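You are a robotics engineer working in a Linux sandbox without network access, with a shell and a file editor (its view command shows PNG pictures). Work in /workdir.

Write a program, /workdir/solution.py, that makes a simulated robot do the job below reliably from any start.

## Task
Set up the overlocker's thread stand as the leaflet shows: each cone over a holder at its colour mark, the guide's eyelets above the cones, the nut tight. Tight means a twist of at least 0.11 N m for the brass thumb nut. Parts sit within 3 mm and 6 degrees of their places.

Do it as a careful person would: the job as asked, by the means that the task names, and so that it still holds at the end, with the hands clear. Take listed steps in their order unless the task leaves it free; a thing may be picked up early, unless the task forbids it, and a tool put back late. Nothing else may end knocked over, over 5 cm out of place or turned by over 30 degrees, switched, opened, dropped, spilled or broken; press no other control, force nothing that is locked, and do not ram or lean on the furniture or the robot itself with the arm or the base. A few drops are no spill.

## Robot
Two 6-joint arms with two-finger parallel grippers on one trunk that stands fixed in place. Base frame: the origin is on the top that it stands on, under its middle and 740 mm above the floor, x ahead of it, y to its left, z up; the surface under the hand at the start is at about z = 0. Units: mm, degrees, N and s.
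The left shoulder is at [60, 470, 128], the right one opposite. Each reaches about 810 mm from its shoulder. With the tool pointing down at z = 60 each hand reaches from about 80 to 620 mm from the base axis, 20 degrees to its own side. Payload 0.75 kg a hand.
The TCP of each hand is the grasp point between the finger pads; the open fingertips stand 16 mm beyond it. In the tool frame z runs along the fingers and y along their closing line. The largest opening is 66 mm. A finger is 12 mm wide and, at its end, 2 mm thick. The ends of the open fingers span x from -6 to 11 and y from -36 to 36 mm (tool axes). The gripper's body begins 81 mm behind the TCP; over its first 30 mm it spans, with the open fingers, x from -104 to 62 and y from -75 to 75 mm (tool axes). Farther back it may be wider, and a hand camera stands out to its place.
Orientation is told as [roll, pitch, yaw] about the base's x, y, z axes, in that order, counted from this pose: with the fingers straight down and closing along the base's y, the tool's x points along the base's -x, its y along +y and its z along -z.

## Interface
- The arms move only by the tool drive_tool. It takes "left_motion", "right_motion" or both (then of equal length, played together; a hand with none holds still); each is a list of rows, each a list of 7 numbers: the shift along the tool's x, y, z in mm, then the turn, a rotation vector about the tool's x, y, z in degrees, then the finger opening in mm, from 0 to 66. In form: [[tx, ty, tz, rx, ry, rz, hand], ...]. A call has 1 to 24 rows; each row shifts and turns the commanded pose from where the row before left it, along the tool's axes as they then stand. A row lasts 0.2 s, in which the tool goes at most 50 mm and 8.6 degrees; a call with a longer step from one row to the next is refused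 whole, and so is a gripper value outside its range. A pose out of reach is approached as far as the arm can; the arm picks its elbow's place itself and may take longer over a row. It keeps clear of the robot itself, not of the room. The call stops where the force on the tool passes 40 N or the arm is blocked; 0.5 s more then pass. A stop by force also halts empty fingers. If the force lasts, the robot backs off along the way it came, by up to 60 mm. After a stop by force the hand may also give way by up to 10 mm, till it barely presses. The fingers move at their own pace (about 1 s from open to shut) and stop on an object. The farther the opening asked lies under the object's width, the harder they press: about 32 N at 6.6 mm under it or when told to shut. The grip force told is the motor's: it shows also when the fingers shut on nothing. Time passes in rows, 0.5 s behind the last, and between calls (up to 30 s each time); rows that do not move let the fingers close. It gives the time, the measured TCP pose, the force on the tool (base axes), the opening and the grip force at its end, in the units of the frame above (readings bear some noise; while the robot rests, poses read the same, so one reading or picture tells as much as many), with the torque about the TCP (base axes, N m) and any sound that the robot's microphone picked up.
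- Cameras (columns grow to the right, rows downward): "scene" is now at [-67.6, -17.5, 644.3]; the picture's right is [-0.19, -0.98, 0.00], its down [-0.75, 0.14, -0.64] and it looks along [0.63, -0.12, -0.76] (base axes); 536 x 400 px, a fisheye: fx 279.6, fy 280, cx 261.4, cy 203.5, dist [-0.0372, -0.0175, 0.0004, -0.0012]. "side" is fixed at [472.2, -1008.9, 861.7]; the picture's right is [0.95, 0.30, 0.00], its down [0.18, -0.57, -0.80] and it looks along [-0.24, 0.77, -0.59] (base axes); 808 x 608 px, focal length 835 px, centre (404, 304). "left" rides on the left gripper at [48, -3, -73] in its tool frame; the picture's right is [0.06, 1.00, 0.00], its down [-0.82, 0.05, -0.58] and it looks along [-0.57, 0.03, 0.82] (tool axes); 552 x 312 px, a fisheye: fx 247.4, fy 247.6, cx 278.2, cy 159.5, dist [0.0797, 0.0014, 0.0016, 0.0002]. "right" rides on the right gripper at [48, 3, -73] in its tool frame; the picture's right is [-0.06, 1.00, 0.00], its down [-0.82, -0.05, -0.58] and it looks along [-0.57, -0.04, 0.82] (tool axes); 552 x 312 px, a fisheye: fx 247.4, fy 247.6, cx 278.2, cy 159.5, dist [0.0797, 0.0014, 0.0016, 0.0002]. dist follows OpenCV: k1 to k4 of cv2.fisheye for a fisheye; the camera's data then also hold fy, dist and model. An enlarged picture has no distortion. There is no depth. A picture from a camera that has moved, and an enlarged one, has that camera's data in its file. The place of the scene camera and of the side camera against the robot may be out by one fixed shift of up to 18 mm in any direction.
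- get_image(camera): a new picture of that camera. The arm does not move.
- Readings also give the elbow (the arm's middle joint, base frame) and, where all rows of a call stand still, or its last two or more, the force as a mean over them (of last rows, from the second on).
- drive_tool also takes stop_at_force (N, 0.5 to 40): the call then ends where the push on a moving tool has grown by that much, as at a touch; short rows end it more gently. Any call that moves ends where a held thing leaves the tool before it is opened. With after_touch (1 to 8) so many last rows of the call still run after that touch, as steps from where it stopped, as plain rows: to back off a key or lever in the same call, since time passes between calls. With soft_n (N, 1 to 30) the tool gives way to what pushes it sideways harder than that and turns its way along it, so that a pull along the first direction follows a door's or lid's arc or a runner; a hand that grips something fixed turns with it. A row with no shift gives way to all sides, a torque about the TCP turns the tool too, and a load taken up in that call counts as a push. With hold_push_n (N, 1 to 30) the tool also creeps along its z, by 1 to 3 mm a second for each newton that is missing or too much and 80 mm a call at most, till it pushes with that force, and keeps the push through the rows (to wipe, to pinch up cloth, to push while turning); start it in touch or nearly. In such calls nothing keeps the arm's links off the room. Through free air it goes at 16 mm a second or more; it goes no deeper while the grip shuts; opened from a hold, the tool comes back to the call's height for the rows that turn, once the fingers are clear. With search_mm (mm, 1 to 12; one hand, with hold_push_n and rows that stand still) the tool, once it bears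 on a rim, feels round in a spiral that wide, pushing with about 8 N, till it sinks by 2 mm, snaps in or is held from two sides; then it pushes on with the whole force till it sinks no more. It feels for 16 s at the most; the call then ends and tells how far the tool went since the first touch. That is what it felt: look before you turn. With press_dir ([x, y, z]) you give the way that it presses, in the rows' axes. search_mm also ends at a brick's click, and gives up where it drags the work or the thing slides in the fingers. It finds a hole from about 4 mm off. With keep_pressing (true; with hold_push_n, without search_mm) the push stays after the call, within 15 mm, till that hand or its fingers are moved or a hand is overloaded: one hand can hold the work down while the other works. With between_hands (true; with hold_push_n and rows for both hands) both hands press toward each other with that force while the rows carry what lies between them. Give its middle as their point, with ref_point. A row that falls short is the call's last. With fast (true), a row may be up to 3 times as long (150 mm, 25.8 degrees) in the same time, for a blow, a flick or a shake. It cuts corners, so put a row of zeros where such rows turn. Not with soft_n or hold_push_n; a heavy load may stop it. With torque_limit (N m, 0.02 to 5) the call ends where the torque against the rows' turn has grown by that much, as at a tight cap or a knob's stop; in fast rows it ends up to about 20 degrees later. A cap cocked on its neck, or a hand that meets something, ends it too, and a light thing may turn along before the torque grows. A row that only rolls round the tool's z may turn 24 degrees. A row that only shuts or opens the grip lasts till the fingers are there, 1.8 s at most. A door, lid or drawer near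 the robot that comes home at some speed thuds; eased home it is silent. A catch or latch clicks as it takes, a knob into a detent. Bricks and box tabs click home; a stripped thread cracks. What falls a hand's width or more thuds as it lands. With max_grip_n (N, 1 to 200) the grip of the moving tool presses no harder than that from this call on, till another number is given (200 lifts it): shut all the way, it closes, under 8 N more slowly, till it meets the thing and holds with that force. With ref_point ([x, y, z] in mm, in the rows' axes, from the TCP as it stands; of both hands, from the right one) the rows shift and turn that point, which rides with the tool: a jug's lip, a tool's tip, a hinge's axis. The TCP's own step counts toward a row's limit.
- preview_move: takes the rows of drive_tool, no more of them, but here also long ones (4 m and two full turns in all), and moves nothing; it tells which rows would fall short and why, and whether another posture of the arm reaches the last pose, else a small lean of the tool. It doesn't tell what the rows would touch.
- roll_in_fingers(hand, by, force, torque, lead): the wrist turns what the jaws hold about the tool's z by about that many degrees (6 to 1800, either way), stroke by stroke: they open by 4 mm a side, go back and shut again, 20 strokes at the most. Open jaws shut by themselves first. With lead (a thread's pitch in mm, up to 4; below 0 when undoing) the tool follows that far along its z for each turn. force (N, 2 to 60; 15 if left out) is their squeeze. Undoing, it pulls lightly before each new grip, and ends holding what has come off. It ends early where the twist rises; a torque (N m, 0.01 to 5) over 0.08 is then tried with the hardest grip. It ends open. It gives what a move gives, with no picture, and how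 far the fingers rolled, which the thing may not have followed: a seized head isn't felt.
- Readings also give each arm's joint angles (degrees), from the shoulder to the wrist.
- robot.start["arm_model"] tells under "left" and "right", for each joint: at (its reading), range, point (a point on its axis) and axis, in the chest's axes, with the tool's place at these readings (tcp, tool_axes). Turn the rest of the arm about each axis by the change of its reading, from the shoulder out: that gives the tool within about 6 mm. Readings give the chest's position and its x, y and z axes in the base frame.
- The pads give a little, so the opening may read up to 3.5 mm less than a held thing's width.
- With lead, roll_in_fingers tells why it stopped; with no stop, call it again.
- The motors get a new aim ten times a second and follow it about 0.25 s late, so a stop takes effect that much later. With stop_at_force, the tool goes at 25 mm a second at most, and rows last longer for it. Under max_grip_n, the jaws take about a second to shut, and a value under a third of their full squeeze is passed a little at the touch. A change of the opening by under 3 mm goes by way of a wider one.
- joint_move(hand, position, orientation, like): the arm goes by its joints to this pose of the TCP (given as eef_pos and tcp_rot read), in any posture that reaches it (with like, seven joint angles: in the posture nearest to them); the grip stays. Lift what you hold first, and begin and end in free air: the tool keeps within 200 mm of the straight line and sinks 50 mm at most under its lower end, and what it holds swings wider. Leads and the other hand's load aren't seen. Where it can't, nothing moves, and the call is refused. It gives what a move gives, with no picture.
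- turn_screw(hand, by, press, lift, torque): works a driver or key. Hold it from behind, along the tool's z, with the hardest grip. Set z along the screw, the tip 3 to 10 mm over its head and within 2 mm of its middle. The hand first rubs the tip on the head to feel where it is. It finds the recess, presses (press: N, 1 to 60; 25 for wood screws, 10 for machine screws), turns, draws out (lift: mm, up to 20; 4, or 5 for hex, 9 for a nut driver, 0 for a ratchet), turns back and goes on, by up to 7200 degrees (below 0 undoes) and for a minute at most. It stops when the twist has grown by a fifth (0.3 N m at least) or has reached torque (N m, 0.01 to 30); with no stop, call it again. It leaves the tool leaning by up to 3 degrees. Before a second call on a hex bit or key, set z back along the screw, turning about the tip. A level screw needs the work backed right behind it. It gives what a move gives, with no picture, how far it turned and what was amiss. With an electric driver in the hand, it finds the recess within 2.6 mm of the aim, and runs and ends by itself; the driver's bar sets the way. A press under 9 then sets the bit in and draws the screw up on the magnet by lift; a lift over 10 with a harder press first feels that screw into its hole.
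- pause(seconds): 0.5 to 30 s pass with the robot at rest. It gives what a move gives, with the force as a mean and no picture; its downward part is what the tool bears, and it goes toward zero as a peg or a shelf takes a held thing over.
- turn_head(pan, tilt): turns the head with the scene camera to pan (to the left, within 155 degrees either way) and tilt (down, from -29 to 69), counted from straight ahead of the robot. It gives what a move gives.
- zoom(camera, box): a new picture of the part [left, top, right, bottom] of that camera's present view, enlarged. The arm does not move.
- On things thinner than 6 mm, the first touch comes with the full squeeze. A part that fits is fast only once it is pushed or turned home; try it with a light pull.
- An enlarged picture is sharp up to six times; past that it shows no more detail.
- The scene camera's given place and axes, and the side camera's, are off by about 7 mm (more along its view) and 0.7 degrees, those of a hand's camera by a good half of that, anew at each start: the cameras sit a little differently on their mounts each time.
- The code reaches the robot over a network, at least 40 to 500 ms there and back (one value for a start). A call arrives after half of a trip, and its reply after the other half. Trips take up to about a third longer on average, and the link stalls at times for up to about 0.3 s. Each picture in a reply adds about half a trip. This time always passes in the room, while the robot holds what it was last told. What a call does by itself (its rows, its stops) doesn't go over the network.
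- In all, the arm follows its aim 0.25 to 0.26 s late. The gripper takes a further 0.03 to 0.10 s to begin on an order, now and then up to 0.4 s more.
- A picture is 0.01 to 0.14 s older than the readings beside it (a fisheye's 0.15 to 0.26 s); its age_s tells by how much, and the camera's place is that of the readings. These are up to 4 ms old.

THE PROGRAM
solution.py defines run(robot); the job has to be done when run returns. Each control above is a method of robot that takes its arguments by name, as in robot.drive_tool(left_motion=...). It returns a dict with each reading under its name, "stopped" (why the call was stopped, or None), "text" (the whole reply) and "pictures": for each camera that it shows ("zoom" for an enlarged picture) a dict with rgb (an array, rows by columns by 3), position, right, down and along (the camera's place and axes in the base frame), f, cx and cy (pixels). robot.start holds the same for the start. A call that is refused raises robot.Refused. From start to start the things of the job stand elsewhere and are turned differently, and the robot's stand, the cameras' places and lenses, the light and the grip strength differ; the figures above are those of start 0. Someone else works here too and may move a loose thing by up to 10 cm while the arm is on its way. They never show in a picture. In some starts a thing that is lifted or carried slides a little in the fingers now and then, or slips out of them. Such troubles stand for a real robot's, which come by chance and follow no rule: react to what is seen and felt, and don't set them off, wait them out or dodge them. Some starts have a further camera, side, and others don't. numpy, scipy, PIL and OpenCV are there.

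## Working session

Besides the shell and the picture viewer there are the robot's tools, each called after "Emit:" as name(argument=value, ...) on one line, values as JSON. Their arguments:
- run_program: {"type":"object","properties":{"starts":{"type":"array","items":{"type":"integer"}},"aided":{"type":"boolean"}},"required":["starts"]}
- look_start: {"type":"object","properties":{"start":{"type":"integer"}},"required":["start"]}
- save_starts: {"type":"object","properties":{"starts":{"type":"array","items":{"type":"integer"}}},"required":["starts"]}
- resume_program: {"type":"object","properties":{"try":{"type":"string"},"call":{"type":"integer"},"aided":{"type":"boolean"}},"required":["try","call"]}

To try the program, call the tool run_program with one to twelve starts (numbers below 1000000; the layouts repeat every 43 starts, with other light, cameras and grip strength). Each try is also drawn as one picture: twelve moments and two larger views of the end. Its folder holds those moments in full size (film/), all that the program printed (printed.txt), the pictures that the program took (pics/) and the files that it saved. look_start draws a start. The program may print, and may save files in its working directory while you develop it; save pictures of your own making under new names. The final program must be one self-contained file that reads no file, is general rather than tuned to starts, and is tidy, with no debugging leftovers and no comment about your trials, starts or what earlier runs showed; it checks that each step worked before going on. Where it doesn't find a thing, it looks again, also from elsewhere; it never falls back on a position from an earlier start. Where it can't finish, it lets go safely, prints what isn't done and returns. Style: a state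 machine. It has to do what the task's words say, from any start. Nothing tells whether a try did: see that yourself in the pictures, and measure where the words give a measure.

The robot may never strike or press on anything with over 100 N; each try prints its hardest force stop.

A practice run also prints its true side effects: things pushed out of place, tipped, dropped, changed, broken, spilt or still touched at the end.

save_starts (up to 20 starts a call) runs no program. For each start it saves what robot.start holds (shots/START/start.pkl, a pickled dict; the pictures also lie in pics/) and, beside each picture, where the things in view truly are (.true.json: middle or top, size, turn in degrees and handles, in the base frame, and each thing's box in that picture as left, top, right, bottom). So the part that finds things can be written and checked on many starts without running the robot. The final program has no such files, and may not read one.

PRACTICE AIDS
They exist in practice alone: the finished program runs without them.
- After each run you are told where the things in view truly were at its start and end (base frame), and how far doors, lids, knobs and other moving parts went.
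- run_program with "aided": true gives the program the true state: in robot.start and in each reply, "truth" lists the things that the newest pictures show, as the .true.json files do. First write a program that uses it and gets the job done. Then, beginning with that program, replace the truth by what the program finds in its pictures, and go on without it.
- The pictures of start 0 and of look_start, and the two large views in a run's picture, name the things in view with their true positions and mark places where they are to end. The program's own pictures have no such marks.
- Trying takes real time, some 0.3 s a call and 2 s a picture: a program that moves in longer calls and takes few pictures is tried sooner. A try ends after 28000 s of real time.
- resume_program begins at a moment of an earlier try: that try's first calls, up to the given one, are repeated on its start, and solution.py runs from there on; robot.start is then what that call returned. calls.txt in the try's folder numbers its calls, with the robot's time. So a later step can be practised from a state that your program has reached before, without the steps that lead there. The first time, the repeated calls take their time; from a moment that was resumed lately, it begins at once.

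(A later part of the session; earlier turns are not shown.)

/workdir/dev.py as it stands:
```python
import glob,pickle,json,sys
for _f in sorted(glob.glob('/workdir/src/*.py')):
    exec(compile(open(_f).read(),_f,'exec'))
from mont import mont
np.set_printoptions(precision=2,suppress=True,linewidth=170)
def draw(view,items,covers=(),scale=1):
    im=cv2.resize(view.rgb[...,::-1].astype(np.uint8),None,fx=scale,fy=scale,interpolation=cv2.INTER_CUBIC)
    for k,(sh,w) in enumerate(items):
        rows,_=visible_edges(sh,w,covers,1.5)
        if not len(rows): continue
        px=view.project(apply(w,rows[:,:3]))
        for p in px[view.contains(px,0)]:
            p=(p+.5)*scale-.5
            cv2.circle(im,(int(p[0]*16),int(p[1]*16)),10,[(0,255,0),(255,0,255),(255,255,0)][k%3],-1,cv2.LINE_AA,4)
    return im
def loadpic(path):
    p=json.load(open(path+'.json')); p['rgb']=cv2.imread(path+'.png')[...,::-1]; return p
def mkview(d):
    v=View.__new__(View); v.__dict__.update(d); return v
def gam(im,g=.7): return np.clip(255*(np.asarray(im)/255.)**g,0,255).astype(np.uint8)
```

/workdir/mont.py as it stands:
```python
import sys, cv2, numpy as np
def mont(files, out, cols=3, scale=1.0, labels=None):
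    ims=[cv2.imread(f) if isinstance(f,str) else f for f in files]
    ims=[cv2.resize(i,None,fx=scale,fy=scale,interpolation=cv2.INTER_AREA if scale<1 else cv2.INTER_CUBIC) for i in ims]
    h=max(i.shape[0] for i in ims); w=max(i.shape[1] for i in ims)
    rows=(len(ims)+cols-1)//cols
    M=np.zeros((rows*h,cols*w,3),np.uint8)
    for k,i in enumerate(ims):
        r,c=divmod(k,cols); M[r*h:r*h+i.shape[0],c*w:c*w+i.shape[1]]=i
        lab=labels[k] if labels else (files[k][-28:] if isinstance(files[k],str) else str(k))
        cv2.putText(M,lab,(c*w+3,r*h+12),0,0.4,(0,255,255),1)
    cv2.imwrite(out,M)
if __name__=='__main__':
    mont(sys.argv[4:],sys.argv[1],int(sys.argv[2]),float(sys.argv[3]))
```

```bash
cd /workdir; cat src/i_job.py
```

```text
# ----------------------------------------------------------------------------------- the job

STEPS = ([HOLDER], list(CONES.values()), [LOWER], [UPPER], [GUIDE], [NUT])
MOST_TROUBLES = 25
TIGHT = 0.15            # N m; the twist to which the nut is turned
RUN_DOWN = 1750.0       # degrees after which the nut is still clear of the guide
LONGEST_RUN = 5000.0


class Part:
    """A loose part: where it stands (None while that is unknown), and the seat it fills."""

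    def __init__(self, kind):
        self.kind, self.pose, self.seat = kind, None, None
        self.cleared = False        # it can still be fetched when its turn comes


class Seat:
    def __init__(self, kind, where):
        self.kind, self.pose = kind, where
        self.step = next(i for i, kinds in enumerate(STEPS) if kind in kinds)


class Job:
    """The state machine. Each state is a method that returns the next state."""

    def __init__(self, robot):
        self.robot, self.head = robot, Head(robot)
        self.arms = [Arm(robot, hand) for hand in ("left", "right")]
        self.parts = [Part(kind) for kind in [HOLDER] * 3 + sum(STEPS, [])]
        self.fixtures = [(robot_shape(self.arms), np.eye(4))]
        self.stand, self.seats = None, []
        self.part = self.seat = self.grip = self.goal = None    # the transfer under way
        self.held = None            # the part's pose in the tool's frame while it is carried
        self.attempts = 0           # to get the held part into its seat
        self.turned = 0.0           # how far the nut has been turned
        self.tight, self.square = False, True
        self.troubles = 0

    def run(self):
        state = self.prepare
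        while state:
            try:
                state = state()
            except (Trouble, self.robot.Refused) as trouble:
                print(f"{state.__name__}: {trouble}")
                self.troubles += 1
                state = self.recover

    # What the job knows of the table.

    def things(self, without=None):
        """The shape and pose of all that stands on the table."""
        return self.fixtures + [(part.kind.shape, part.pose) for part in self.parts
                                if part is not without and part.pose is not None]

    def things_at(self, step):
        """What will stand on the table at a later step."""
        return self.fixtures + [(seat.kind.shape, seat.pose) for seat in self.seats if seat.step < step]

    def part_of(self, kind):
        return next(part for part in self.parts if part.kind is kind)

    def open_seats(self):
        return [seat for seat in self.seats if all(part.seat is not seat for part in self.parts)]

    def free_table(self, places):
        """Which places on the table no known thing stands on."""
        room = Room(self.things())
        return np.concatenate([room.distance(some + 5 * UP, table=False) > 2
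                               for some in np.array_split(places, 1 + len(places) // 5000)])

    # Moves and looks that several states use.

    def travel(self, arm, goal, opening=None):
        """Takes a hand to a pose: low if it carries a part, else over all that could stand there."""
        balls = hand_balls(max(arm.opening, opening or 0))
        loaded = self.held is not None and arm is self.grip.arm
        if loaded:
            load = apply(self.held, self.part.kind.outline)
            balls = np.r_[balls, np.c_[load, np.ones(len(load))]]
        far = norm((goal - arm.tool)[:2, 3]) > 110
        room = Room(self.things(self.part if loaded else None))
        arm.move(*find_route(arm, goal, room, balls, 155.0 * (far and not loaded)), opening=opening)

    def park(self, arm):
        if norm((arm.tool - arm.parking())[:3, 3]) > 25:
            self.travel(arm, arm.parking())

    def approach(self, arm, goal):
        """Takes an empty hand to a pose, once the other is out of the way."""
        self.park(self.arms[arm is self.arms[0]])
        self.travel(arm, goal, opening=OPEN)

    def landmark(self):
        """The plate and the parts that stand firmly on it as one shape, and all other things."""
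        shape, others = Shape().add(PLATE.shape), [t for t in self.fixtures if t[0] is not PLATE.shape]
        for part in self.parts:
            if part.seat and part.kind not in (GUIDE, NUT):
                shape.add(part.kind.shape, (inv(self.stand) @ part.pose)[:3, 3])
            elif part.pose is not None:
                loaded = part is self.part and self.held is not None
                others.append((part.kind.shape, self.grip.arm.tool @ self.held if loaded else part.pose))
        return shape, others

    def fix_stand(self, arm):
        shape, others = self.landmark()
        outline = apply(self.stand, shape.edges(apply(inv(self.stand), arm.tool[:3, 3]))[:, :3])
        return Sight(arm, outline).fix_stand(shape, self.stand, others)

    def fix_stud(self, arm, kind, where):
        """Corrects the arm by where its camera sees the stud, past the guide or the nut at a pose."""
        stud = self.stand @ pose(NUT.mouth * UP)
        sight = Sight(arm, apply(stud, np.r_[ball(np.zeros(3), 25), ball(-45 * UP, 45)]))
        others = [(part.kind.shape, part.pose) for part in self.parts if part.kind in STEPS[1]]
        near = stud @ twists(grid((4, 1), (4, 1), (3, 1.5), (0, 1), (0, 1), (4.5, 1.5)))
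        seen = sight.find(MATES[kind], stud, (2, 2, 2, 0.8, 0.8, 3), near, others + [(kind.shape, where)])
        if seen.support > 0.6 and seen.count > 40:
            arm.foot = arm.foot + (stud - seen.pose)[:3, 3]

    def calibrate(self, arm):
        """Looks at the fingertips and at the plate from several postures."""
        middle, room = apply(self.stand, (-42, 0, 0)), Room(self.things())
        bearing = heading(middle - arm.chain.shoulder)
        for i, (askew, lean, height) in enumerate([(0, 0, 190), (-45, 12, 175), (45, 0, 200), (0, 25, 175),
                                                   (20, 10, 220), (-20, 5, 230), (0, 15, 240)]):
            place = middle - (90 + 3 * lean) * level(bearing + askew) + height * UP
            tool = arm.drawn_in(pose(place, tool_rotation(bearing + askew, lean)), 0, slack=45)
            if ease(arm, [tool], room, hand_balls(OPEN)) < 1:
                continue
            self.travel(arm, tool, opening=30 if i % 2 else OPEN)
            if len(arm.finger_fits) < 2:
                tips = itertools.product((-15, 15), vec(1, -1) * (arm.opening / 2 + 16), (22, -10))
                Sight(arm, apply(arm.tool, list(tips))).fix_fingers()
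            self.fix_stand(arm)
            if len(arm.sightings) >= 4 and arm.finger_fits:
                return
        if len(arm.sightings) < 2:
            raise Trouble(f"the {arm.hand} camera does not find the plate")

    def measure(self, arm, part, guess, slack, turn=3):
        """The pose of a standing part, which may be off the guess by slack and turn, or None."""
        kind = part.kind
        sight = Sight(arm, np.concatenate([apply(guess, kind.outline) + d for d in ball(np.zeros(3), slack + 4)]))
        near = guess @ twists(sliding(slack, 1, turn * bool(kind.period), 1))
        seen = sight.find(kind.shape, guess, (8, 8, 2, 0.5, 0.5, 3), near, self.things(part))
        return seen.pose if seen.support > 0.62 and seen.count > 30 else None

    def foot_height(self):
        return (self.grip.arm.tool @ self.held)[2, 3]

    def carrying_at(self, height):
        """The tool's pose with the held part over its goal, its foot at this height."""
        return shifted(self.goal, UP * (height - self.goal[2, 3])) @ inv(self.held)

    def holding(self):
        return self.grip.arm.aim_opening == 0 and abs(self.grip.arm.opening - self.grip.width) < 7

    def withdraw(self, arm, distance=50.0):
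        """Opens a hand and draws it back along its fingers."""
        if arm.aim_opening == 0:
            arm.relax()
            arm.grip(min(OPEN, arm.opening + 16))
        arm.move(arm.drawn_in(backed(arm.tool, 20), 0), pace=0.3, free=False)
        arm.move(arm.drawn_in(backed(arm.tool, distance - 20), 0), opening=OPEN, pace=0.6)

    def confirm_hold(self):
        if not self.holding():
            raise Trouble(f"the {self.part.kind.name} is not in the fingers")

    # The states.

    def prepare(self):
        """Parks the arms, and finds the stand, its colour marks, the leaflet and the rack."""
        for arm in self.arms:
            arm.sync()
            arm.move(arm.parking(), opening=OPEN)
        for pan, tilt in HEAD_VIEWS:
            self.head.look(pan, tilt)
            if (stand := self.head.find_plate()) is not None:
                break
        else:
            raise Trouble("the plate is not to be seen")
        self.stand = stand
        self.fixtures.append((PLATE.shape, stand))
        pins = [(y, CONES[tint]) for y, tint in zip(PIN_YS, self.head.marks(stand))]
        places = [(HOLDER, PIN_X, y) for y in PIN_YS[::-1]] + [(cone, PIN_X, y) for y, cone in pins]
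        places += [(kind, 0, 0) for kind in (LOWER, UPPER, GUIDE, NUT)]
        self.seats = [Seat(kind, stand @ pose((x, y, kind.seat))) for kind, x, y in places]
        for leaflet in self.head.find(LEAFLET, 1, self.free_table, []):
            self.fixtures.append((LEAFLET.shape, leaflet))
        for rack in self.head.find(RACK, 1, self.free_table, []):
            self.fixtures.append((EMPTY_RACK, rack))
            for kind, place in IN_RACK.items():
                self.part_of(kind).pose = rack @ place
        return self.survey

    def survey(self):
        """Makes sure that each loose part is where it was, and looks for those that are not."""
        for arm in self.arms:
            self.park(arm)
        self.head.look(*HEAD_VIEWS[0])
        for part in self.parts:
            if part.pose is not None and not part.seat and self.head.misses(part.kind, part.pose, self.things(part)):
                part.pose, part.cleared = None, False
        for kind in sum(STEPS, []):
            lost = [part for part in self.parts if part.kind is kind and part.pose is None]
            for part, where in zip(lost, self.head.find(kind, len(lost), self.free_table, self.things()[1:])):
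                part.pose = where
        for arm in self.arms:
            if len(arm.sightings) < 2:
                self.calibrate(arm)
                self.park(arm)
        return self.choose

    def choose(self):
        """Plans the next transfer: to a seat of the present step, or to a spot on the way there."""
        seats = self.open_seats()
        if not self.square:
            return self.straighten
        if not seats:
            return self.finish if self.tight or self.turned >= LONGEST_RUN else self.tighten
        for seat in seats[-2:]:
            part = self.part_of(seat.kind)
            if 0 < seats[0].step < seat.step and part.pose is not None and not part.cleared:
                if self.plan([part], seat, early=True):
                    return self.fetch
        for seat in (seat for seat in seats if seat.step == seats[0].step):
            if self.plan([p for p in self.parts if p.kind is seat.kind and not p.seat and p.pose is not None], seat):
                return self.fetch
        raise Trouble(f"there is no {seats[0].kind.name} within reach")

    def plan(self, parts, seat, early=False):
        """Sets up a transfer of one of the parts. Early, only one that a later step would hinder."""
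        def rooms(part):
            now = Room(self.things(part))
            return now, Room(self.things_at(seat.step)) if early else now

        if not parts:
            return False
        plans = [(plan_transfer(self.arms, seat.kind, part.pose, seat.pose, rooms(part)[1]), part, seat)
                 for part in parts]
        best = max(plans, key=lambda plan: plan[0].score)
        if best[0].score < 0.5:
            part = min(parts, key=lambda part: norm((part.pose - seat.pose)[:2, 3]))
            relay = plan_relay(self.arms, seat.kind, part.pose, seat.pose, *rooms(part))
            if relay.score > 1.35 * best[0].score:
                best = (relay, part, None)
        transfer, self.part, self.seat = best
        self.grip, self.goal = transfer.grip, transfer.goal
        if early and self.seat:
            self.part.cleared = transfer.score > 0
            return False
        return transfer.score > 0

    def fetch(self):
        """Looks at the part from close by, grips it and lifts it."""
        part, grip, arm = self.part, self.grip, self.grip.arm
        self.approach(arm, backed(grip.tool(part.pose), grip.standoff))
        seen = self.measure(arm, part, part.pose, 9)
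        if seen is None:
            part.pose = None
            raise Trouble(f"the {part.kind.name} is not where it was")
        moved = norm((seen - part.pose)[:2, 3])
        part.pose = upright(*seen[:3, 3], yaw_of(seen))
        if moved > 8:
            return self.choose
        tool = grip.tool(part.pose)
        arm.move(backed(tool, grip.standoff - 25), arm.raised(tool, 8), opening=grip.opening, pace=0.5)
        arm.creep(grip.pad, apply(tool, grip.pad), gap=2, tolerance=1.0)
        arm.lower(apply(arm.tool, grip.pad)[2] - apply(tool, grip.pad)[2])
        arm.grip(0)
        self.held = inv(arm.tool) @ part.pose
        self.held[1, 3] -= apply(self.held, part.kind.pinch)[1]
        self.confirm_hold()
        arm.move(shifted(arm.tool, UP * lift_for(part.kind, part.pose)), pace=0.4, free=False)
        self.confirm_hold()
        self.attempts = 0
        return self.carry

    def mouth(self):
        return self.part.kind.mouth if self.seat else 0.0

    def carry(self):
        hover = self.carrying_at(self.mouth() + HOVER)
        if self.seat and self.part.kind is GUIDE:       # it would hide the stud
            hover = shifted(hover, -22 * self.goal[:3, 0])
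        self.travel(self.grip.arm, hover)
        self.confirm_hold()
        return self.align

    def align(self):
        """Measures where the stand is, and how the part sits in the fingers."""
        arm, kind, others = self.grip.arm, self.part.kind, self.things(self.part)
        guess = arm.tool @ self.held
        sight = Sight(arm, np.concatenate([apply(guess, kind.outline) + d for d in ball(np.zeros(3), 6)]))
        near = around(guess, sight.tool @ pose(PINCH), grid((4, 1), (1, 1), (5, 1), (0, 1), (6, 1.5)))
        seen = sight.find(kind.shape, guess, (3, 3, 3, 3, 3, 3), near, others)
        self.confirm_hold()
        if seen.support < 0.6:
            raise Trouble(f"the {kind.name} does not sit well in the fingers")
        self.held = inv(sight.tool) @ seen.pose
        self.fix_stand(arm)
        if self.seat and kind in MATES:
            self.fix_stud(arm, kind, arm.tool @ self.held)
        return self.insert if self.seat else self.set_down

    def enter(self, mouth):
        """Lowers the held part into a mouth at this height; if it bears on the rim, tries beside."""
        arm, foot = self.grip.arm, self.held[:3, 3]
        tool = self.carrying_at(mouth)
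        if mouth == self.part.kind.mouth:
            arm.move(shifted(tool, HOVER * UP), pace=0.3)
        arm.move(arm.raised(tool, 7), pace=0.15)
        hops = [1.7 * level(a) for a in range(0, 360, 60)]
        if mouth < self.part.kind.mouth:
            hops = [y * Y_AXIS for y in (1.4, -1.4, 2.8, -2.8)]
        for hop in [np.zeros(3)] + hops:
            arm.creep(foot, apply(tool, foot) + self.goal[:3, :3] @ hop, gap=2.5, tolerance=0.5)
            arm.lower(self.foot_height() - mouth + 8)
            for turn, radius in enumerate((2.5, 4)):
                if self.foot_height() > mouth - 3.5:
                    arm.stir(foot, radius, 180 * turn)
            if self.foot_height() < mouth - 3.5:
                return True
            arm.lower(-4)
        return False

    def insert(self):
        arm, kind = self.grip.arm, self.part.kind
        for mouth in [kind.mouth] + [UPPER.seat + UPPER_TENON] * (kind is GUIDE):
            if not self.enter(mouth):
                arm.move(self.carrying_at(kind.mouth + HOVER), pace=0.3, free=False)
                self.attempts += 1
                if self.attempts == 3:
                    raise Trouble(f"the {kind.name} does not go into its seat")
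                return self.carry
        if kind in CONES.values():      # it has play on its holder
            tool, foot = self.carrying_at(kind.seat), self.held[:3, 3]
            arm.move(arm.raised(tool, 6), pace=0.2)
            arm.creep(foot, apply(tool, foot), gap=2, tolerance=0.6)
            arm.lower(self.foot_height() - kind.seat + 1)
        elif kind is NUT:
            arm.lower(self.foot_height() - kind.seat + 2)
            if self.foot_height() > kind.seat + 4:
                raise Trouble("the nut does not drop onto the stud")
        else:
            self.goal[:2, 3] = (self.goal + arm.tool @ self.held)[:2, 3] / 2
            arm.move(self.carrying_at(kind.seat + 2), pace=0.2, free=False)
            arm.lower(self.foot_height() - kind.seat + 8)
        self.confirm_hold()
        return self.release

    def set_down(self):
        arm = self.grip.arm
        arm.move(arm.raised(self.carrying_at(0), 5), pace=0.15)
        arm.lower(self.foot_height() + 4)
        self.confirm_hold()
        return self.release

    def release(self):
        self.part.pose, self.part.cleared, self.held = self.goal, False, None
        self.withdraw(self.grip.arm, self.grip.standoff)
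        return self.check

    def check(self):
        """Looks whether the part stands where it should."""
        arm, part = self.grip.arm, self.part
        on_masts = self.seat and part.kind in MATES     # these may be left leaning
        part.pose = self.measure(arm, part, self.goal, 14 if on_masts else 5, 6)
        if part.pose is None:
            raise Trouble(f"the {part.kind.name} is not where it was put")
        if self.seat:
            off = untwist(inv(self.seat.pose) @ part.pose)
            if norm(off[:2]) > (16 if on_masts else 3) or abs(off[2]) > 2.5:
                raise Trouble(f"the {part.kind.name} is {norm(off[:3]):.0f} mm off its seat")
            part.seat, self.square = self.seat, not on_masts or norm(off[:2]) < 3.5
        return self.survey

    def tighten(self):
        """Turns the nut down stroke by stroke, till it has twice resisted with the full twist.

        The strokes carry the guide round in its play, so it is set straight shortly before the
        nut clamps it, and again at the end."""
        nut = self.part_of(NUT)
        pinch = nut.seat.pose[:3, 3] + (NUT_TOP - THREAD_LENGTH) * UP
        stroke = plan_stroke(self.arms, pinch, Room(self.things_at(STEPS.index([LOWER]))))
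        arm = stroke.arm
        self.approach(arm, backed(stroke.tool(0), 50))
        self.fix_stud(arm, NUT, nut.pose)
        arm.move(stroke.tool(0), opening=38, pace=0.3)
        pause_at, stops = RUN_DOWN if self.turned < RUN_DOWN else LONGEST_RUN, 0
        self.square = False
        while stops < 2 and self.turned < pause_at:
            arm.follow(arm.joints_for(stroke.arc(stroke.swing)))
            arm.grip(0)
            if abs(arm.opening - NUT.widths[0]) > 4:
                nut.pose = nut.seat = None
                raise Trouble("the nut is not on the stud")
            resists = arm.wind(stroke.arc(-stroke.swing, 4 if stops else 7.5, press=1.5), TIGHT)
            arm.grip(33)
            if resists:
                arm.sync()
            stops, self.turned = (stops + 1, self.turned) if resists else (0, self.turned + 2 * stroke.swing)
        arm.follow(arm.joints_for(stroke.arc(0)))
        self.withdraw(arm)
        nut.pose, self.tight = shifted(nut.seat.pose, -THREAD_LENGTH * UP), stops == 2
        return self.straighten

    def straighten(self):
        """Grips the guide's bar as it should stand, which turns it in its play and rights the masts."""
        guide = self.part_of(GUIDE)
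        seat, room = guide.seat.pose, Room(self.things_at(guide.seat.step))
        grips = [Grip(arm, GUIDE, turn, lean, (1, y, 0)) for arm in self.arms
                 for y in (78, -78) for turn in (90, -90) for lean in (0, 10, 20, 30, 40, -10, -20, -30)]
        grip = max(grips, key=lambda grip: grip.rate(seat, room))
        arm = grip.arm
        self.approach(arm, backed(grip.tool(seat), grip.standoff))
        self.fix_stand(arm)
        arm.move(grip.tool(seat), pace=0.3)
        arm.grip(30)
        arm.grip(0)
        self.withdraw(arm, grip.standoff)
        seen = self.measure(arm, guide, seat, 4)
        off = np.full(6, np.inf) if seen is None else untwist(inv(seat) @ seen)
        if norm(off[:2]) > 3 or abs(off[5]) > 1.5:
            raise Trouble("the guide does not stand straight")
        guide.pose, self.square = seen, True
        return self.check_nut if self.tight else self.choose

    def check_nut(self):
        """Looks whether the tight nut bears on the guide."""
        arm = min(self.arms, key=lambda arm: norm((arm.tool - self.stand)[:2, 3]))
        down = self.part_of(GUIDE).pose @ pose(GUIDE_TOP * UP)
        near = down @ twists(grid((1, 1), (1, 1), (6, 0.5)))
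        seen = Sight(arm, apply(down, ball(8 * UP, 22))).find(NUT.shape, down, (0.3, 0.3, 4, 0.3, 0.3, 1), near)
        if seen.support > 0.6 and (seen.pose - down)[2, 3] > 2:
            self.tight = False
            raise Trouble("the nut sticks above the guide")
        return self.choose

    def recover(self):
        """After a trouble: sets a held part aside or frees the hands, and takes stock anew."""
        if self.troubles > MOST_TROUBLES:
            return self.finish
        for arm in self.arms:
            arm.sync()
        if self.held is not None:
            if self.holding():
                return self.set_aside
            self.part.pose = self.held = None
        for arm in self.arms:
            if norm((arm.tool - arm.parking())[:3, 3]) > 25:
                self.withdraw(arm)
        return self.survey if self.seats else self.prepare

    def set_aside(self):
        """Finds a free spot for the held part."""
        arm, kind = self.grip.arm, self.part.kind
        now, room = arm.tool @ self.held, Room(self.things(self.part))
        if self.seat and norm((now - self.goal)[:2, 3]) < 20 and now[2, 3] < kind.mouth + HOVER / 2:
            arm.move(shifted(arm.tool, UP * lift_for(kind, now)), pace=0.3, free=False)
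        for spot in free_spots(kind, now, now, room)[:150]:
            if not kind.period:
                spot = upright(*spot[:3, 3], heading(spot[:3, 3] - arm.chain.shoulder) - self.grip.turn)
            tool = spot @ inv(self.held)
            if ease(arm, [backed(tool, self.grip.standoff), tool], room, hand_balls(OPEN)) > 0.7:
                self.seat, self.goal = None, spot
                return self.carry
        raise Trouble(f"there is no spot for the {kind.name}")

    def finish(self):
        """Clears the hands, and tells what is not done."""
        for arm in self.arms:
            self.park(arm)
        undone = [f"the {seat.kind.name} is not in place" for seat in self.open_seats()]
        undone += ["the nut is not tight"] * (not self.tight) + ["the guide is askew"] * (not self.square)
        print("Not done: " + "; ".join(undone) if undone else "The thread stand is set up.")
        return None


def run(robot):
    Job(robot).run()
```

```bash
cd /workdir; cat x/harness.py; ls x; cat x/nutlib.py; cat rp.py; cat t30.py; cat al.py; cat resume.txt; ls runs
```

```text
# ---- development harness: logs, checkpoints
import pickle,sys,types,time,os,traceback
np.set_printoptions(precision=2,suppress=True,linewidth=190)
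_m=types.ModuleType('sol'); sys.modules['sol']=_m
for _n,_c in list(globals().items()):
    if isinstance(_c,type) and _c.__module__==__name__: _c.__module__='sol'; setattr(_m,_n,_c)
_FIX={n:v for n,v in globals().items() if isinstance(v,(Kind,Shape))}; _FIX.update({'c'+k:v for k,v in CONES.items()}); _FIX.update({'s'+n:v.shape for n,v in _FIX.items() if isinstance(v,Kind)})
_FIX.update({'mate'+k.name:v for k,v in MATES.items()})
_LOG=open('log.txt','w'); _VIEWS=[]; CTX={}
def log(*a): print(*a,file=_LOG,flush=True)
class Counter:
    def __init__(s,r,n=0): s._r,s.n,s.start,s.Refused,s.t=r,n,r.start,r.Refused,0
    def __getattr__(s,k):
        def call(**kw):
            s.n+=1; r=getattr(s._r,k)(**kw); s.t=r.get('time',s.t); s.last=r
            tx=r.get('text','')
            if r.get('stopped') or 'ound' in tx or 'hear' in tx: log('   !!',s.n,k,r.get('stopped'),[l[:200] for l in tx.split('\n') if 'ound' in l or 'hear' in l])
            return r
        return call
def _save(job,state):
    ids={id(v):n for n,v in _FIX.items()}
    class P(pickle.Pickler):
        def persistent_id(s,o): return 'robot' if o is job.robot else ids.get(id(o))
    h=job.head; keep=dict(h.__dict__); h.maps={}; h.soft=None; h.view=None
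    for a in job.arms: a.lens.rgb=a.lens.tones=None; a.reply={k:v for k,v in a.reply.items() if k not in('pictures','truth')}
    os.makedirs('ck',exist_ok=True); P(open(f'ck/{job.robot.n}.pkl','wb')).dump((job,state)); h.__dict__.update(keep)
def _load(path,robot):
    class U(pickle.Unpickler):
        def persistent_load(s,n): return robot if n=='robot' else _FIX[n]
    return U(open(path,'rb')).load()
def _wrap(cls,name,after,before=None):
    f=getattr(cls,name)
    def g(s,*a,**k):
        b=before(s,*a,**k) if before else None; r=f(s,*a,**k); after(s,r,b,*a,**k); return r
    g.__name__=name; setattr(cls,name,g)
def _found(s,r,b,shape,guess,*a,**k):
    nm=[n for n,v in _FIX.items() if v is shape][0]
    log(f'   find#{s.arm.robot.n} {nm} {r.support:.2f} n{r.count}',untwist(inv(guess)@r.pose))
    if CTX.get('views'): _VIEWS.append(dict(n=s.arm.robot.n,name=nm,view={**s.view.__dict__,'rgb':s.view.rgb.astype(np.uint8),'tones':None},cam=s.camera,pose=r.pose,guess=guess,mount=s.arm.mount,opening=s.opening,state=CTX['state'],support=r.support))
_wrap(Sight,'find',_found)
_wrap(Sight,'fix_stand',lambda s,r,b,*a:log('   stand',r,untwist(inv(b)@s.camera)),lambda s,*a:s.camera)
_wrap(Sight,'fix_fingers',lambda s,r,b:log('   fingers',r,untwist(inv(s.arm.told_mount)@s.arm.mount)))
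def _creep(s,r,b,point,target,gap,tolerance): log(f'   creep {r} calls {s.robot.n-b[0]}',b[1],'->',apply(s.tool,point)-target)
_wrap(Arm,'creep',_creep,lambda s,point,target,**k:(s.robot.n,apply(s.tool,point)-target))
def _pos(s):
    j=CTX['job']; return (untwist(inv(pose([*j.goal[:2,3],0],j.goal[:3,:3]))@s.tool@j.held) if j.held is not None else s.tool[:3,3].round(1))
_wrap(Arm,'lower',lambda s,r,b,d:log(f'   lower {d:.1f}',_pos(s),'F',s.force,'g',s.opening))
_wrap(Arm,'stir',lambda s,r,b,p,rad,ph:log(f'   stir {rad}',_pos(s),'F',s.force))
_wrap(Arm,'move',lambda s,r,b,*c,**k:log(f'   move#{s.robot.n} {s.hand[0]} {len(c)}',c[-1][:3,3].round(),'err',(s.tool-c[-1])[:3,3].round(1),f'slack {s.slack(s.tool):.0f} g {s.opening}'))
_wrap(Head,'misses',lambda s,r,b,k,w,c:r and log('   head misses',k.name,w[:2,3]))
_wrap(Head,'find',lambda s,r,b,k,n,*a:n and log('   head finds',k.name,[(*w[:2,3].round().tolist(),round(yaw_of(w))) for w in r]))
def drive_job(job,state,stop=None):
    CTX['job']=job; t0=time.time()
    while state:
        n=state.__name__; CTX['state']=n
        if n in('fetch','tighten','straighten','recover','align','finish'): _save(job,n)
        g=job.grip
        log(f'#{job.robot.n} t{job.robot.t:.0f} r{time.time()-t0:.0f} {n}',*((job.part.kind.name,g.arm.hand,'lean',g.lean,'turn',round(g.turn),'from',job.part.pose[:3,3].round(),'to',job.goal[:3,3].round(),'' if job.seat else 'RELAY') if n=='fetch' else ()))
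        if n==stop: break
        try: state=state()
        except (Trouble,job.robot.Refused) as t:
            print(f'#{job.robot.n} {n}: {t}'[:200]); log('TROUBLE',t); job.troubles+=1; state=job.recover
    print('end',f't{job.robot.t:.0f} calls {job.robot.n} seated',sum(p.seat is not None for p in job.parts),'troubles',job.troubles)
    if _VIEWS: pickle.dump(_VIEWS,open('views.pkl','wb'))
def begin(robot):
    r=Counter(robot)
    if robot.start.get('time',0)>0:
        path=open('/workdir/resume.txt').read().strip(); job,n=_load(path,r); job.troubles=0; job.__dict__={**dict(attempts=0,turned=0.,square=True),**job.__dict__}; r.n=int(os.path.basename(path)[:-4]); return job,getattr(job,n)
    job=Job(r); return job,job.prepare
def run(robot):
    CTX['views']=True
    drive_job(*begin(robot))

def _survey(s,r,b):
    p=s.part
    if p is not None and p.seat and p.kind is not NUT:
        f=s.head.examine(p.kind,p.seat.pose,s.things(p)[1:],sigma=(8,8,.3,.2,.2,4)); log(f'   HEAD {p.kind.name} {f.support:.2f} n{f.count}',untwist(inv(p.seat.pose)@s.head.camera@f.pose),'hand',untwist(inv(p.seat.pose)@p.pose))
_wrap(Job,'survey',_survey)
_wrap(Arm,'wind',lambda s,r,b,t,q:log(f'   wind#{s.robot.n} {r}',(s.tool-t[-1])[:3,3].round(1),s.opening))
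common.py
fixup.py
fric.py
harness.py
ins1.py
map1.py
nut1.py
nut2.py
nut3.py
nut4.py
nut5.py
nut6.py
nut7.py
nutlib.py
sysid.py
sysid2.py
under.py
def tru(r,cam='scene',keys=('nut','upper','guide')):
    T=r.get_image(camera=cam).get('truth',[]); T=T.get('things',T) if isinstance(T,dict) else T; o=''
    for k in keys:
        for t in T:
            if k in t['name']: o+=f" {k[0]}{[int(c) for c in t['centre']]} y{t.get('yaw'):.0f} t{t.get('tilt')}".replace(', ',' ')
    return o
# offline replay helpers
from dev import *
import types,os,re
_m=types.ModuleType('sol'); sys.modules['sol']=_m
for _n,_c in list(globals().items()):
    if isinstance(_c,type): setattr(_m,_n,_c)
_FIX={n:v for n,v in globals().items() if isinstance(v,(Kind,Shape))}; _FIX.update({'c'+k:v for k,v in CONES.items()}); _FIX.update({'s'+n:v.shape for n,v in _FIX.items() if isinstance(v,Kind)})
_FIX.update({'mate'+k.name:v for k,v in MATES.items()})
def load(run,n,robot=None):
    class U(pickle.Unpickler):
        def persistent_load(s,k): return robot if k=='robot' else _FIX[k]
    return U(open(f'/workdir/runs/{run}/ck/{n}.pkl','rb')).load()
def cks(run): return sorted(int(f[:-4]) for f in os.listdir(f'/workdir/runs/{run}/ck'))
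def pictures(run,what='zoom'):
    calls=[int(l.split()[0]) for l in open(f'/workdir/runs/{run}/calls.txt') if l.split()[-1]==('zoom' if what=='zoom' else 'get_image')]
    files=sorted(glob.glob(f'/workdir/runs/{run}/pics/*_{what}.png'),key=lambda f:int(os.path.basename(f).split('_')[0]))
    files=[f for f in files if not os.path.basename(f).startswith('000')]
    return dict(zip(calls[::-1],[f[:-4] for f in files][::-1]))
def sight(arm,path):
    s=Sight.__new__(Sight); s.arm=arm; s.view=View(loadpic(path)); s.q=arm.q; s.opening=arm.opening; return s
# offline planner test on true layouts
from truth import *
import time
class R: pass
def layout(i):
    r=R(); r.start=pickle.load(open(f'shots/{i}/start.pkl','rb')); arms=[Arm(r,h) for h in('left','right')]
    th=things(i); W=upright(*socket(i)); parts=[]
    fixed=[(robot_shape(arms),np.eye(4)),(PLATE.shape,W),(EMPTY_RACK,W@pose((85,300,0)))]
    for t in th:
        c=vec(*t['centre']); n=t['name']
        yaw=wrap(t.get('yaw',0)-90,180)
        if 'holder' in n: parts.append([HOLDER,upright(c[0],c[1])])
        elif 'cone' in n: parts.append([CONES[n.split()[0]],upright(c[0],c[1])])
        elif 'lower' in n: parts.append([LOWER,upright(c[0],c[1],4)])
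        elif 'upper' in n: parts.append([UPPER,upright(c[0],c[1],4)])
        elif 'nut' in n: parts.append([NUT,upright(c[0],c[1])])
        elif 'guide' in n: parts.append([GUIDE,upright(c[0],c[1],0,yaw+180*(i==28))@pose((29.5,0,0))])
        elif 'leaf' in n: fixed.append((LEAFLET.shape,upright(c[0],c[1],0,yaw)@pose((-96,0,0))))
    return arms,W,fixed,parts

def show(t): return f"{t.grip.arm.hand[0]}{t.grip.lean}:{t.score:.2f}" if t.grip else '-'
if __name__=='__main__':
  for i in map(int,sys.argv[1:]):
    arms,W,fixed,parts=layout(i); t0=time.time(); out=[]
    seats=[(HOLDER,y) for y in PIN_YS[::-1]]+[(CONES[c],y) for c,y in zip(THREADS,PIN_YS)]+[(k,None) for k in(LOWER,UPPER,GUIDE,NUT)]
    for k,y in seats:
        S=W@pose((0,0,k.seat) if y is None else (PIN_X,y,k.seat)); c=[p for p in parts if p[0] is k and len(p)==2]
        if not c: out.append('missing'); continue
        room=lambda p:Room(fixed+[(q[0].shape,q[1]) for q in parts if q is not p])
        t,p=max(((plan_transfer(arms,k,p[1],S,room(p)),p) for p in c),key=lambda a:a[0].score); o=show(t)
        if t.score<.5:
            p=min(c,key=lambda p:norm((p[1]-S)[:2,3])); r=plan_relay(arms,k,p[1],S,room(p),room(p)); o+='>'+show(r)+(str(r.goal[:2,3]) if r.grip else '')
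        p[1]=S; p.append(1); out.append(o)
    print(i,W[:2,3],' '.join(out[:4]),'|',' '.join(out[4:8]),'|',' '.join(out[8:]),f'{time.time()-t0:.0f}s',flush=True)
import sys,re,glob
for d in sys.argv[1:]:
    L=open(d+'/log.txt').read().split('\n'); out=[]
    for i,l in enumerate(L):
        if l.endswith(' align'):
            m=re.match(r'\s+find#(\d+) (\S+) (\S+) n\d+ \[(.*)\]',L[i+1])
            if m:
                v=[float(x) for x in m[4].split()]; t=sum(x*x for x in v[:3])**.5; r=(v[3]**2+v[4]**2)**.5
                st=[x for x in L[i+1:i+4] if 'stand' in x]
                out.append(f"{m[2][1:4]}:{t:.1f}/{r:.1f}{'' if st and 'True' in st[0] else '*'}")
    print(d[5:],' '.join(out))
/workdir/runs/016_start1/ck/500.pkl
003_start3
004_start3
005_start3
006_start3
007_start1
007_start5
008_start1
009_start0
010_start12
010_start13
010_start19
010_start26
010_start28
010_start4
011_start3
012_start3
013_start3
014_start3
015_start1
015_start19
015_start7
016_start1
016_start5
017_start1
018_start1
019_start1
020_start1
021_start1
022_start1
023_start1
024_start1
025_start0
025_start13
025_start2
025_start3
```

```bash
cd /workdir; grep -v "move#\|lower \|creep\|wind#" runs/025_start2/log.txt | cut -c1-170 | head -150; cat runs/025_start2/printed.txt | tail -20; cat dev.py truth.py
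```

```text
#0 t0 r0 prepare
   head finds leaflet [(535.0, -25.0, -3)]
   head finds rack [(426.0, 185.0, 0)]
#9 t10 r17 survey
   head finds holder [(390.0, 317.0, 32), (299.0, 222.0, 30), (296.0, 112.0, 20), (373.0, 101.0, 12)]
   head finds yellow cone [(454.0, -425.0, -38)]
   head finds teal cone [(134.0, -326.0, -56)]
   head finds black cone [(345.0, -519.0, -49)]
   head finds red cone [(281.0, -365.0, -44)]
   head finds guide [(490.0, -174.0, -1)]
   head finds nut [(445.0, 48.0, 6)]
   fingers True [-3.25 -4.29  4.12  0.35  0.   -0.44]
   stand True [-17.48   6.23   7.64   0.23   0.22   3.05]
   fingers True [-3.18 -4.2   3.92  0.43 -0.03 -0.44]
   stand True [-2.28 -1.7  -1.66 -0.11  0.4  -0.01]
   stand True [-0.15 -0.17  0.01 -0.07 -0.1  -0.03]
   stand True [-0.34  1.68  0.55  0.04  0.09  0.17]
   fingers True [-1.25 -0.33  6.61  0.27 -0.21 -0.05]
   stand True [  3.81 -15.2   -9.94  -1.07  -0.08  -1.08]
   fingers True [-1.2  -0.22  6.41  0.36 -0.24 -0.03]
   stand True [ 2.51 -1.65 -0.96 -0.04  0.03  0.18]
   stand True [-0.18 -1.01 -0.14  0.06  0.13  0.04]
   stand True [ 0.11 -0.08  0.37 -0.05  0.07  0.02]
#56 t77 r91 choose
#56 t77 r91 fetch holder right lean 30 turn 48 from [296. 112.   0.] to [ 282. -232.   16.] 
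   find#60 sHOLDER 0.21 n59 [-5.67  3.4  -0.68  0.02  0.    0.  ]
TROUBLE the holder is not where it was
#60 t86 r99 recover
#64 t91 r103 survey
   head finds holder [(249.0, 148.0, 25)]
#70 t99 r113 choose
#70 t99 r113 fetch holder right lean 30 turn 48 from [249. 148.   0.] to [ 282. -232.   16.] 
   find#74 sHOLDER 0.99 n186 [ 0.36 -0.7  -2.27 -0.16 -0.08  0.  ]
#80 t119 r127 carry
#81 t126 r135 align
   find#83 sHOLDER 0.94 n161 [-0.45 -0.49  0.38 -0.49  0.16  0.97]
   stand True [-0.38 -0.37  0.93 -0.01  0.08  0.01]
#85 t129 r140 insert
#92 t142 r153 release
#96 t147 r158 check
   find#98 sHOLDER 0.82 n104 [ 0.88 -0.06 -1.12 -0.08 -0.06 -0.01]
#98 t148 r160 survey
   HEAD holder 0.96 n125 [-0.   -0.64  0.    0.01  0.   -0.  ] hand [ 1.43  0.22 -1.12 -0.08 -0.06 -0.53]
#103 t154 r167 choose
#103 t154 r167 fetch holder right lean 30 turn 49 from [373. 101.   0.] to [ 282. -154.   16.] 
   find#107 sHOLDER 0.99 n185 [-1.26 -1.19 -3.54 -0.16 -0.05 -0.02]
#114 t174 r181 carry
#115 t179 r186 align
   find#117 sHOLDER 0.97 n154 [ 0.59  0.5   2.11  0.1   0.06 -0.  ]
   stand True [ 0.54  0.45 -1.17  0.07 -0.14  0.02]
#119 t182 r191 insert
#136 t204 r213 release
#140 t211 r219 check
   find#142 sHOLDER 0.97 n119 [ 0.56  0.43  0.24 -0.    0.02 -0.02]
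#142 t212 r221 survey
   HEAD holder 0.98 n131 [ 0.82  0.38 -0.01 -0.04  0.04 -0.05] hand [ 0.58  0.59  0.24 -0.01  0.02 20.84]
#147 t218 r230 choose
#147 t218 r230 fetch holder left lean 10 turn -57 from [390. 317.   0.] to [282. -76.  16.] 
   find#150 sHOLDER 1.00 n189 [-2.31  2.19 -2.45  0.29  0.14 -0.01]
#157 t235 r243 carry
#159 t244 r252 align
   find#161 sHOLDER 0.85 n149 [ 0.1  -0.03  0.97  0.35  0.01 -0.02]
   stand False [0. 0. 0. 0. 0. 0.]
#163 t247 r258 insert
#169 t258 r270 release
#173 t264 r275 check
   find#175 sHOLDER 0.70 n92 [ 0.28 -0.84 -0.01 -0.09  0.12 -0.01]
#175 t265 r277 survey
   HEAD holder 0.97 n133 [ 0.26 -0.75  0.01 -0.02 -0.01 -0.02] hand [ -0.16  -0.75  -0.01  -0.08   0.12 -10.61]
#181 t273 r286 choose
#181 t273 r286 fetch holder left lean 0 turn -76 from [299. 222.   0.] to [282.   2.  16.] 
   find#184 sHOLDER 0.99 n189 [-2.02  1.07 -0.95  0.12  0.07  0.13]
#191 t290 r300 carry
#192 t296 r307 align
   find#194 sHOLDER 0.93 n164 [ 0.07  0.03 -0.09  0.22  0.05 -0.01]
   stand True [ 1.58  0.26  1.05 -0.07 -0.05 -0.11]
#196 t299 r312 insert
#202 t310 r325 release
#206 t315 r329 check
   find#208 sHOLDER 0.93 n130 [ 0.75 -0.12 -0.97  0.03  0.21  0.52]
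#208 t317 r331 survey
   HEAD holder 0.95 n130 [ 0.13  0.51 -0.02 -0.01  0.03  0.  ] hand [ 1.15  0.16 -0.97  0.    0.21 11.8 ]
#214 t324 r341 choose
#214 t324 r342 fetch nut left lean 4 turn -54 from [445.  48.   0.] to [170. -75.   0.] RELAY
   find#218 sNUT 0.82 n149 [-0.01  0.71 -2.36  0.12  0.1  -0.01]
#223 t342 r354 carry
#224 t348 r360 align
   find#226 sNUT 0.90 n103 [-0.08 -0.02 -0.52  0.49  0.31  0.  ]
   stand True [-0.21  0.87 -0.61  0.11 -0.03  0.02]
#228 t351 r366 set_down
#230 t355 r370 release
#234 t360 r374 check
   find#236 sNUT 0.81 n148 [ 2.04 -0.29  1.12  0.11  0.28  0.  ]
#236 t362 r376 survey
#241 t370 r385 choose
#241 t370 r385 fetch yellow cone right lean 10 turn 45 from [ 454. -425.    0.] to [282.   2.  16.] 
   find#244 scyellow 0.98 n322 [-1.24  1.34 -0.28  0.28 -0.01 -1.12]
#250 t385 r396 carry
#252 t393 r405 align
   find#254 scyellow 0.91 n276 [ 0.07  0.2   0.25  0.15 -0.1   1.11]
   stand False [0. 0. 0. 0. 0. 0.]
#256 t396 r411 insert
#274 t418 r436 release
#278 t425 r442 check
   find#280 scyellow 0.99 n288 [ 0.88  2.25  0.23  0.08 -0.24 -1.18]
#280 t426 r444 survey
   HEAD yellow cone 1.00 n296 [ 0.6   1.86 -0.03 -0.   -0.1  -1.45] hand [ 0.06  2.42  0.23  0.12 -0.23 18.7 ]
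#285 t432 r453 choose
#285 t432 r453 fetch teal cone right lean 0 turn 119 from [ 134. -326.    0.] to [282. -76.  16.] 
   find#288 scteal 1.00 n314 [-0.26  0.67 -0.59  0.25 -0.07 -1.3 ]
#294 t448 r467 carry
#295 t454 r476 align
   find#297 scteal 0.83 n251 [ 0.07  0.46  0.32  0.36 -0.03 -1.55]
   stand False [0. 0. 0. 0. 0. 0.]
#299 t457 r482 insert
#306 t468 r494 release
#310 t474 r498 check
   find#312 scteal 0.99 n284 [-1.85  0.62  0.38  0.3   0.03 -1.39]
#312 t475 r500 survey
   HEAD teal cone 0.99 n295 [ 0.07  1.1  -0.13 -0.06 -0.19 -0.01] hand [ -0.45   1.9    0.38   0.29  -0.13 -59.62]
#317 t481 r509 choose
#317 t481 r509 fetch black cone right lean 0 turn 39 from [ 345. -519.    0.] to [ 282. -154.   16.] 
   find#320 scblack 0.99 n314 [-1.5   1.51 -0.33  0.4  -0.04 -1.32]
#327 t496 r520 carry
#328 t503 r528 align
   find#330 scblack 0.82 n244 [ 0.23  0.59 -0.03  0.35 -0.05 -1.51]
   stand True [-0.36  0.05  0.03 -0.    0.05  0.02]
#332 t506 r534 insert
#340 t518 r546 release
#344 t524 r551 check
   find#346 scblack 1.00 n285 [-0.02  0.92  0.95  0.16 -0.27  0.88]
#346 t525 r553 survey
   HEAD black cone 1.00 n297 [-0.53 -0.32 -0.02 -0.02 -0.09 -0.67] hand [-0.27  0.88  0.95  0.2  -0.24 16.44]
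#351 t530 r560 choose
#351 t530 r560 fetch red cone right lean 0 turn 69 from [ 281. -365.    0.] to [ 282. -232.   16.] 
   find#354 scred 0.99 n310 [-0.8   1.17 -0.25  0.31 -0.07  1.29]
#360 t545 r571 carry
#361 t550 r578 align
   find#363 scred 0.98 n293 [ 0.04  0.54 -0.18  0.46 -0.08 -1.36]
   stand True [-0.71  0.19  0.81 -0.06 -0.1  -0.04]
#365 t553 r583 insert
#374 t566 r597 release
#378 t572 r602 check
   find#380 scred 0.99 n283 [ 0.21  0.64 -0.35  0.3  -0.2   1.25]
#380 t574 r604 survey
   HEAD red cone 1.00 n296 [-0.99 -0.64 -0.03 -0.07 -0.07  0.  ] hand [  0.43   0.51  -0.35   0.25  -0.25 -21.15]
#385 t578 r611 choose
   find#388 sLOWER 0.96 n259 [-0.99  1.79 -1.3   0.13  0.39  0.31]
#394 t595 r622 carry
#395 t600 r627 align
#60 fetch: the holder is not where it was
The thread stand is set up.
end t1159 calls 689 seated 12 troubles 1
import glob,pickle,json,sys
for _f in sorted(glob.glob('/workdir/src/*.py')):
    exec(compile(open(_f).read(),_f,'exec'))
from mont import mont
np.set_printoptions(precision=2,suppress=True,linewidth=170)
def draw(view,items,covers=(),scale=1):
    im=cv2.resize(view.rgb[...,::-1].astype(np.uint8),None,fx=scale,fy=scale,interpolation=cv2.INTER_CUBIC)
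    for k,(sh,w) in enumerate(items):
        rows,_=visible_edges(sh,w,covers,1.5)
        if not len(rows): continue
        px=view.project(apply(w,rows[:,:3]))
        for p in px[view.contains(px,0)]:
            p=(p+.5)*scale-.5
            cv2.circle(im,(int(p[0]*16),int(p[1]*16)),10,[(0,255,0),(255,0,255),(255,255,0)][k%3],-1,cv2.LINE_AA,4)
    return im
def loadpic(path):
    p=json.load(open(path+'.json')); p['rgb']=cv2.imread(path+'.png')[...,::-1]; return p
def mkview(d):
    v=View.__new__(View); v.__dict__.update(d); return v
def gam(im,g=.7): return np.clip(255*(np.asarray(im)/255.)**g,0,255).astype(np.uint8)
from dev import *
def things(i):
    th={}
    for f in glob.glob(f'/workdir/shots/{i}/pics/*.true.json'):
        for t in json.load(open(f))['things']: th[(t['name'],tuple(t['centre']))]=t
    return list(th.values())
def socket(i):
    m=[t for t in things(i) if 'lower' in t['name']]
    return vec(m[0]['centre'][0]-85,m[0]['centre'][1]-335)
```

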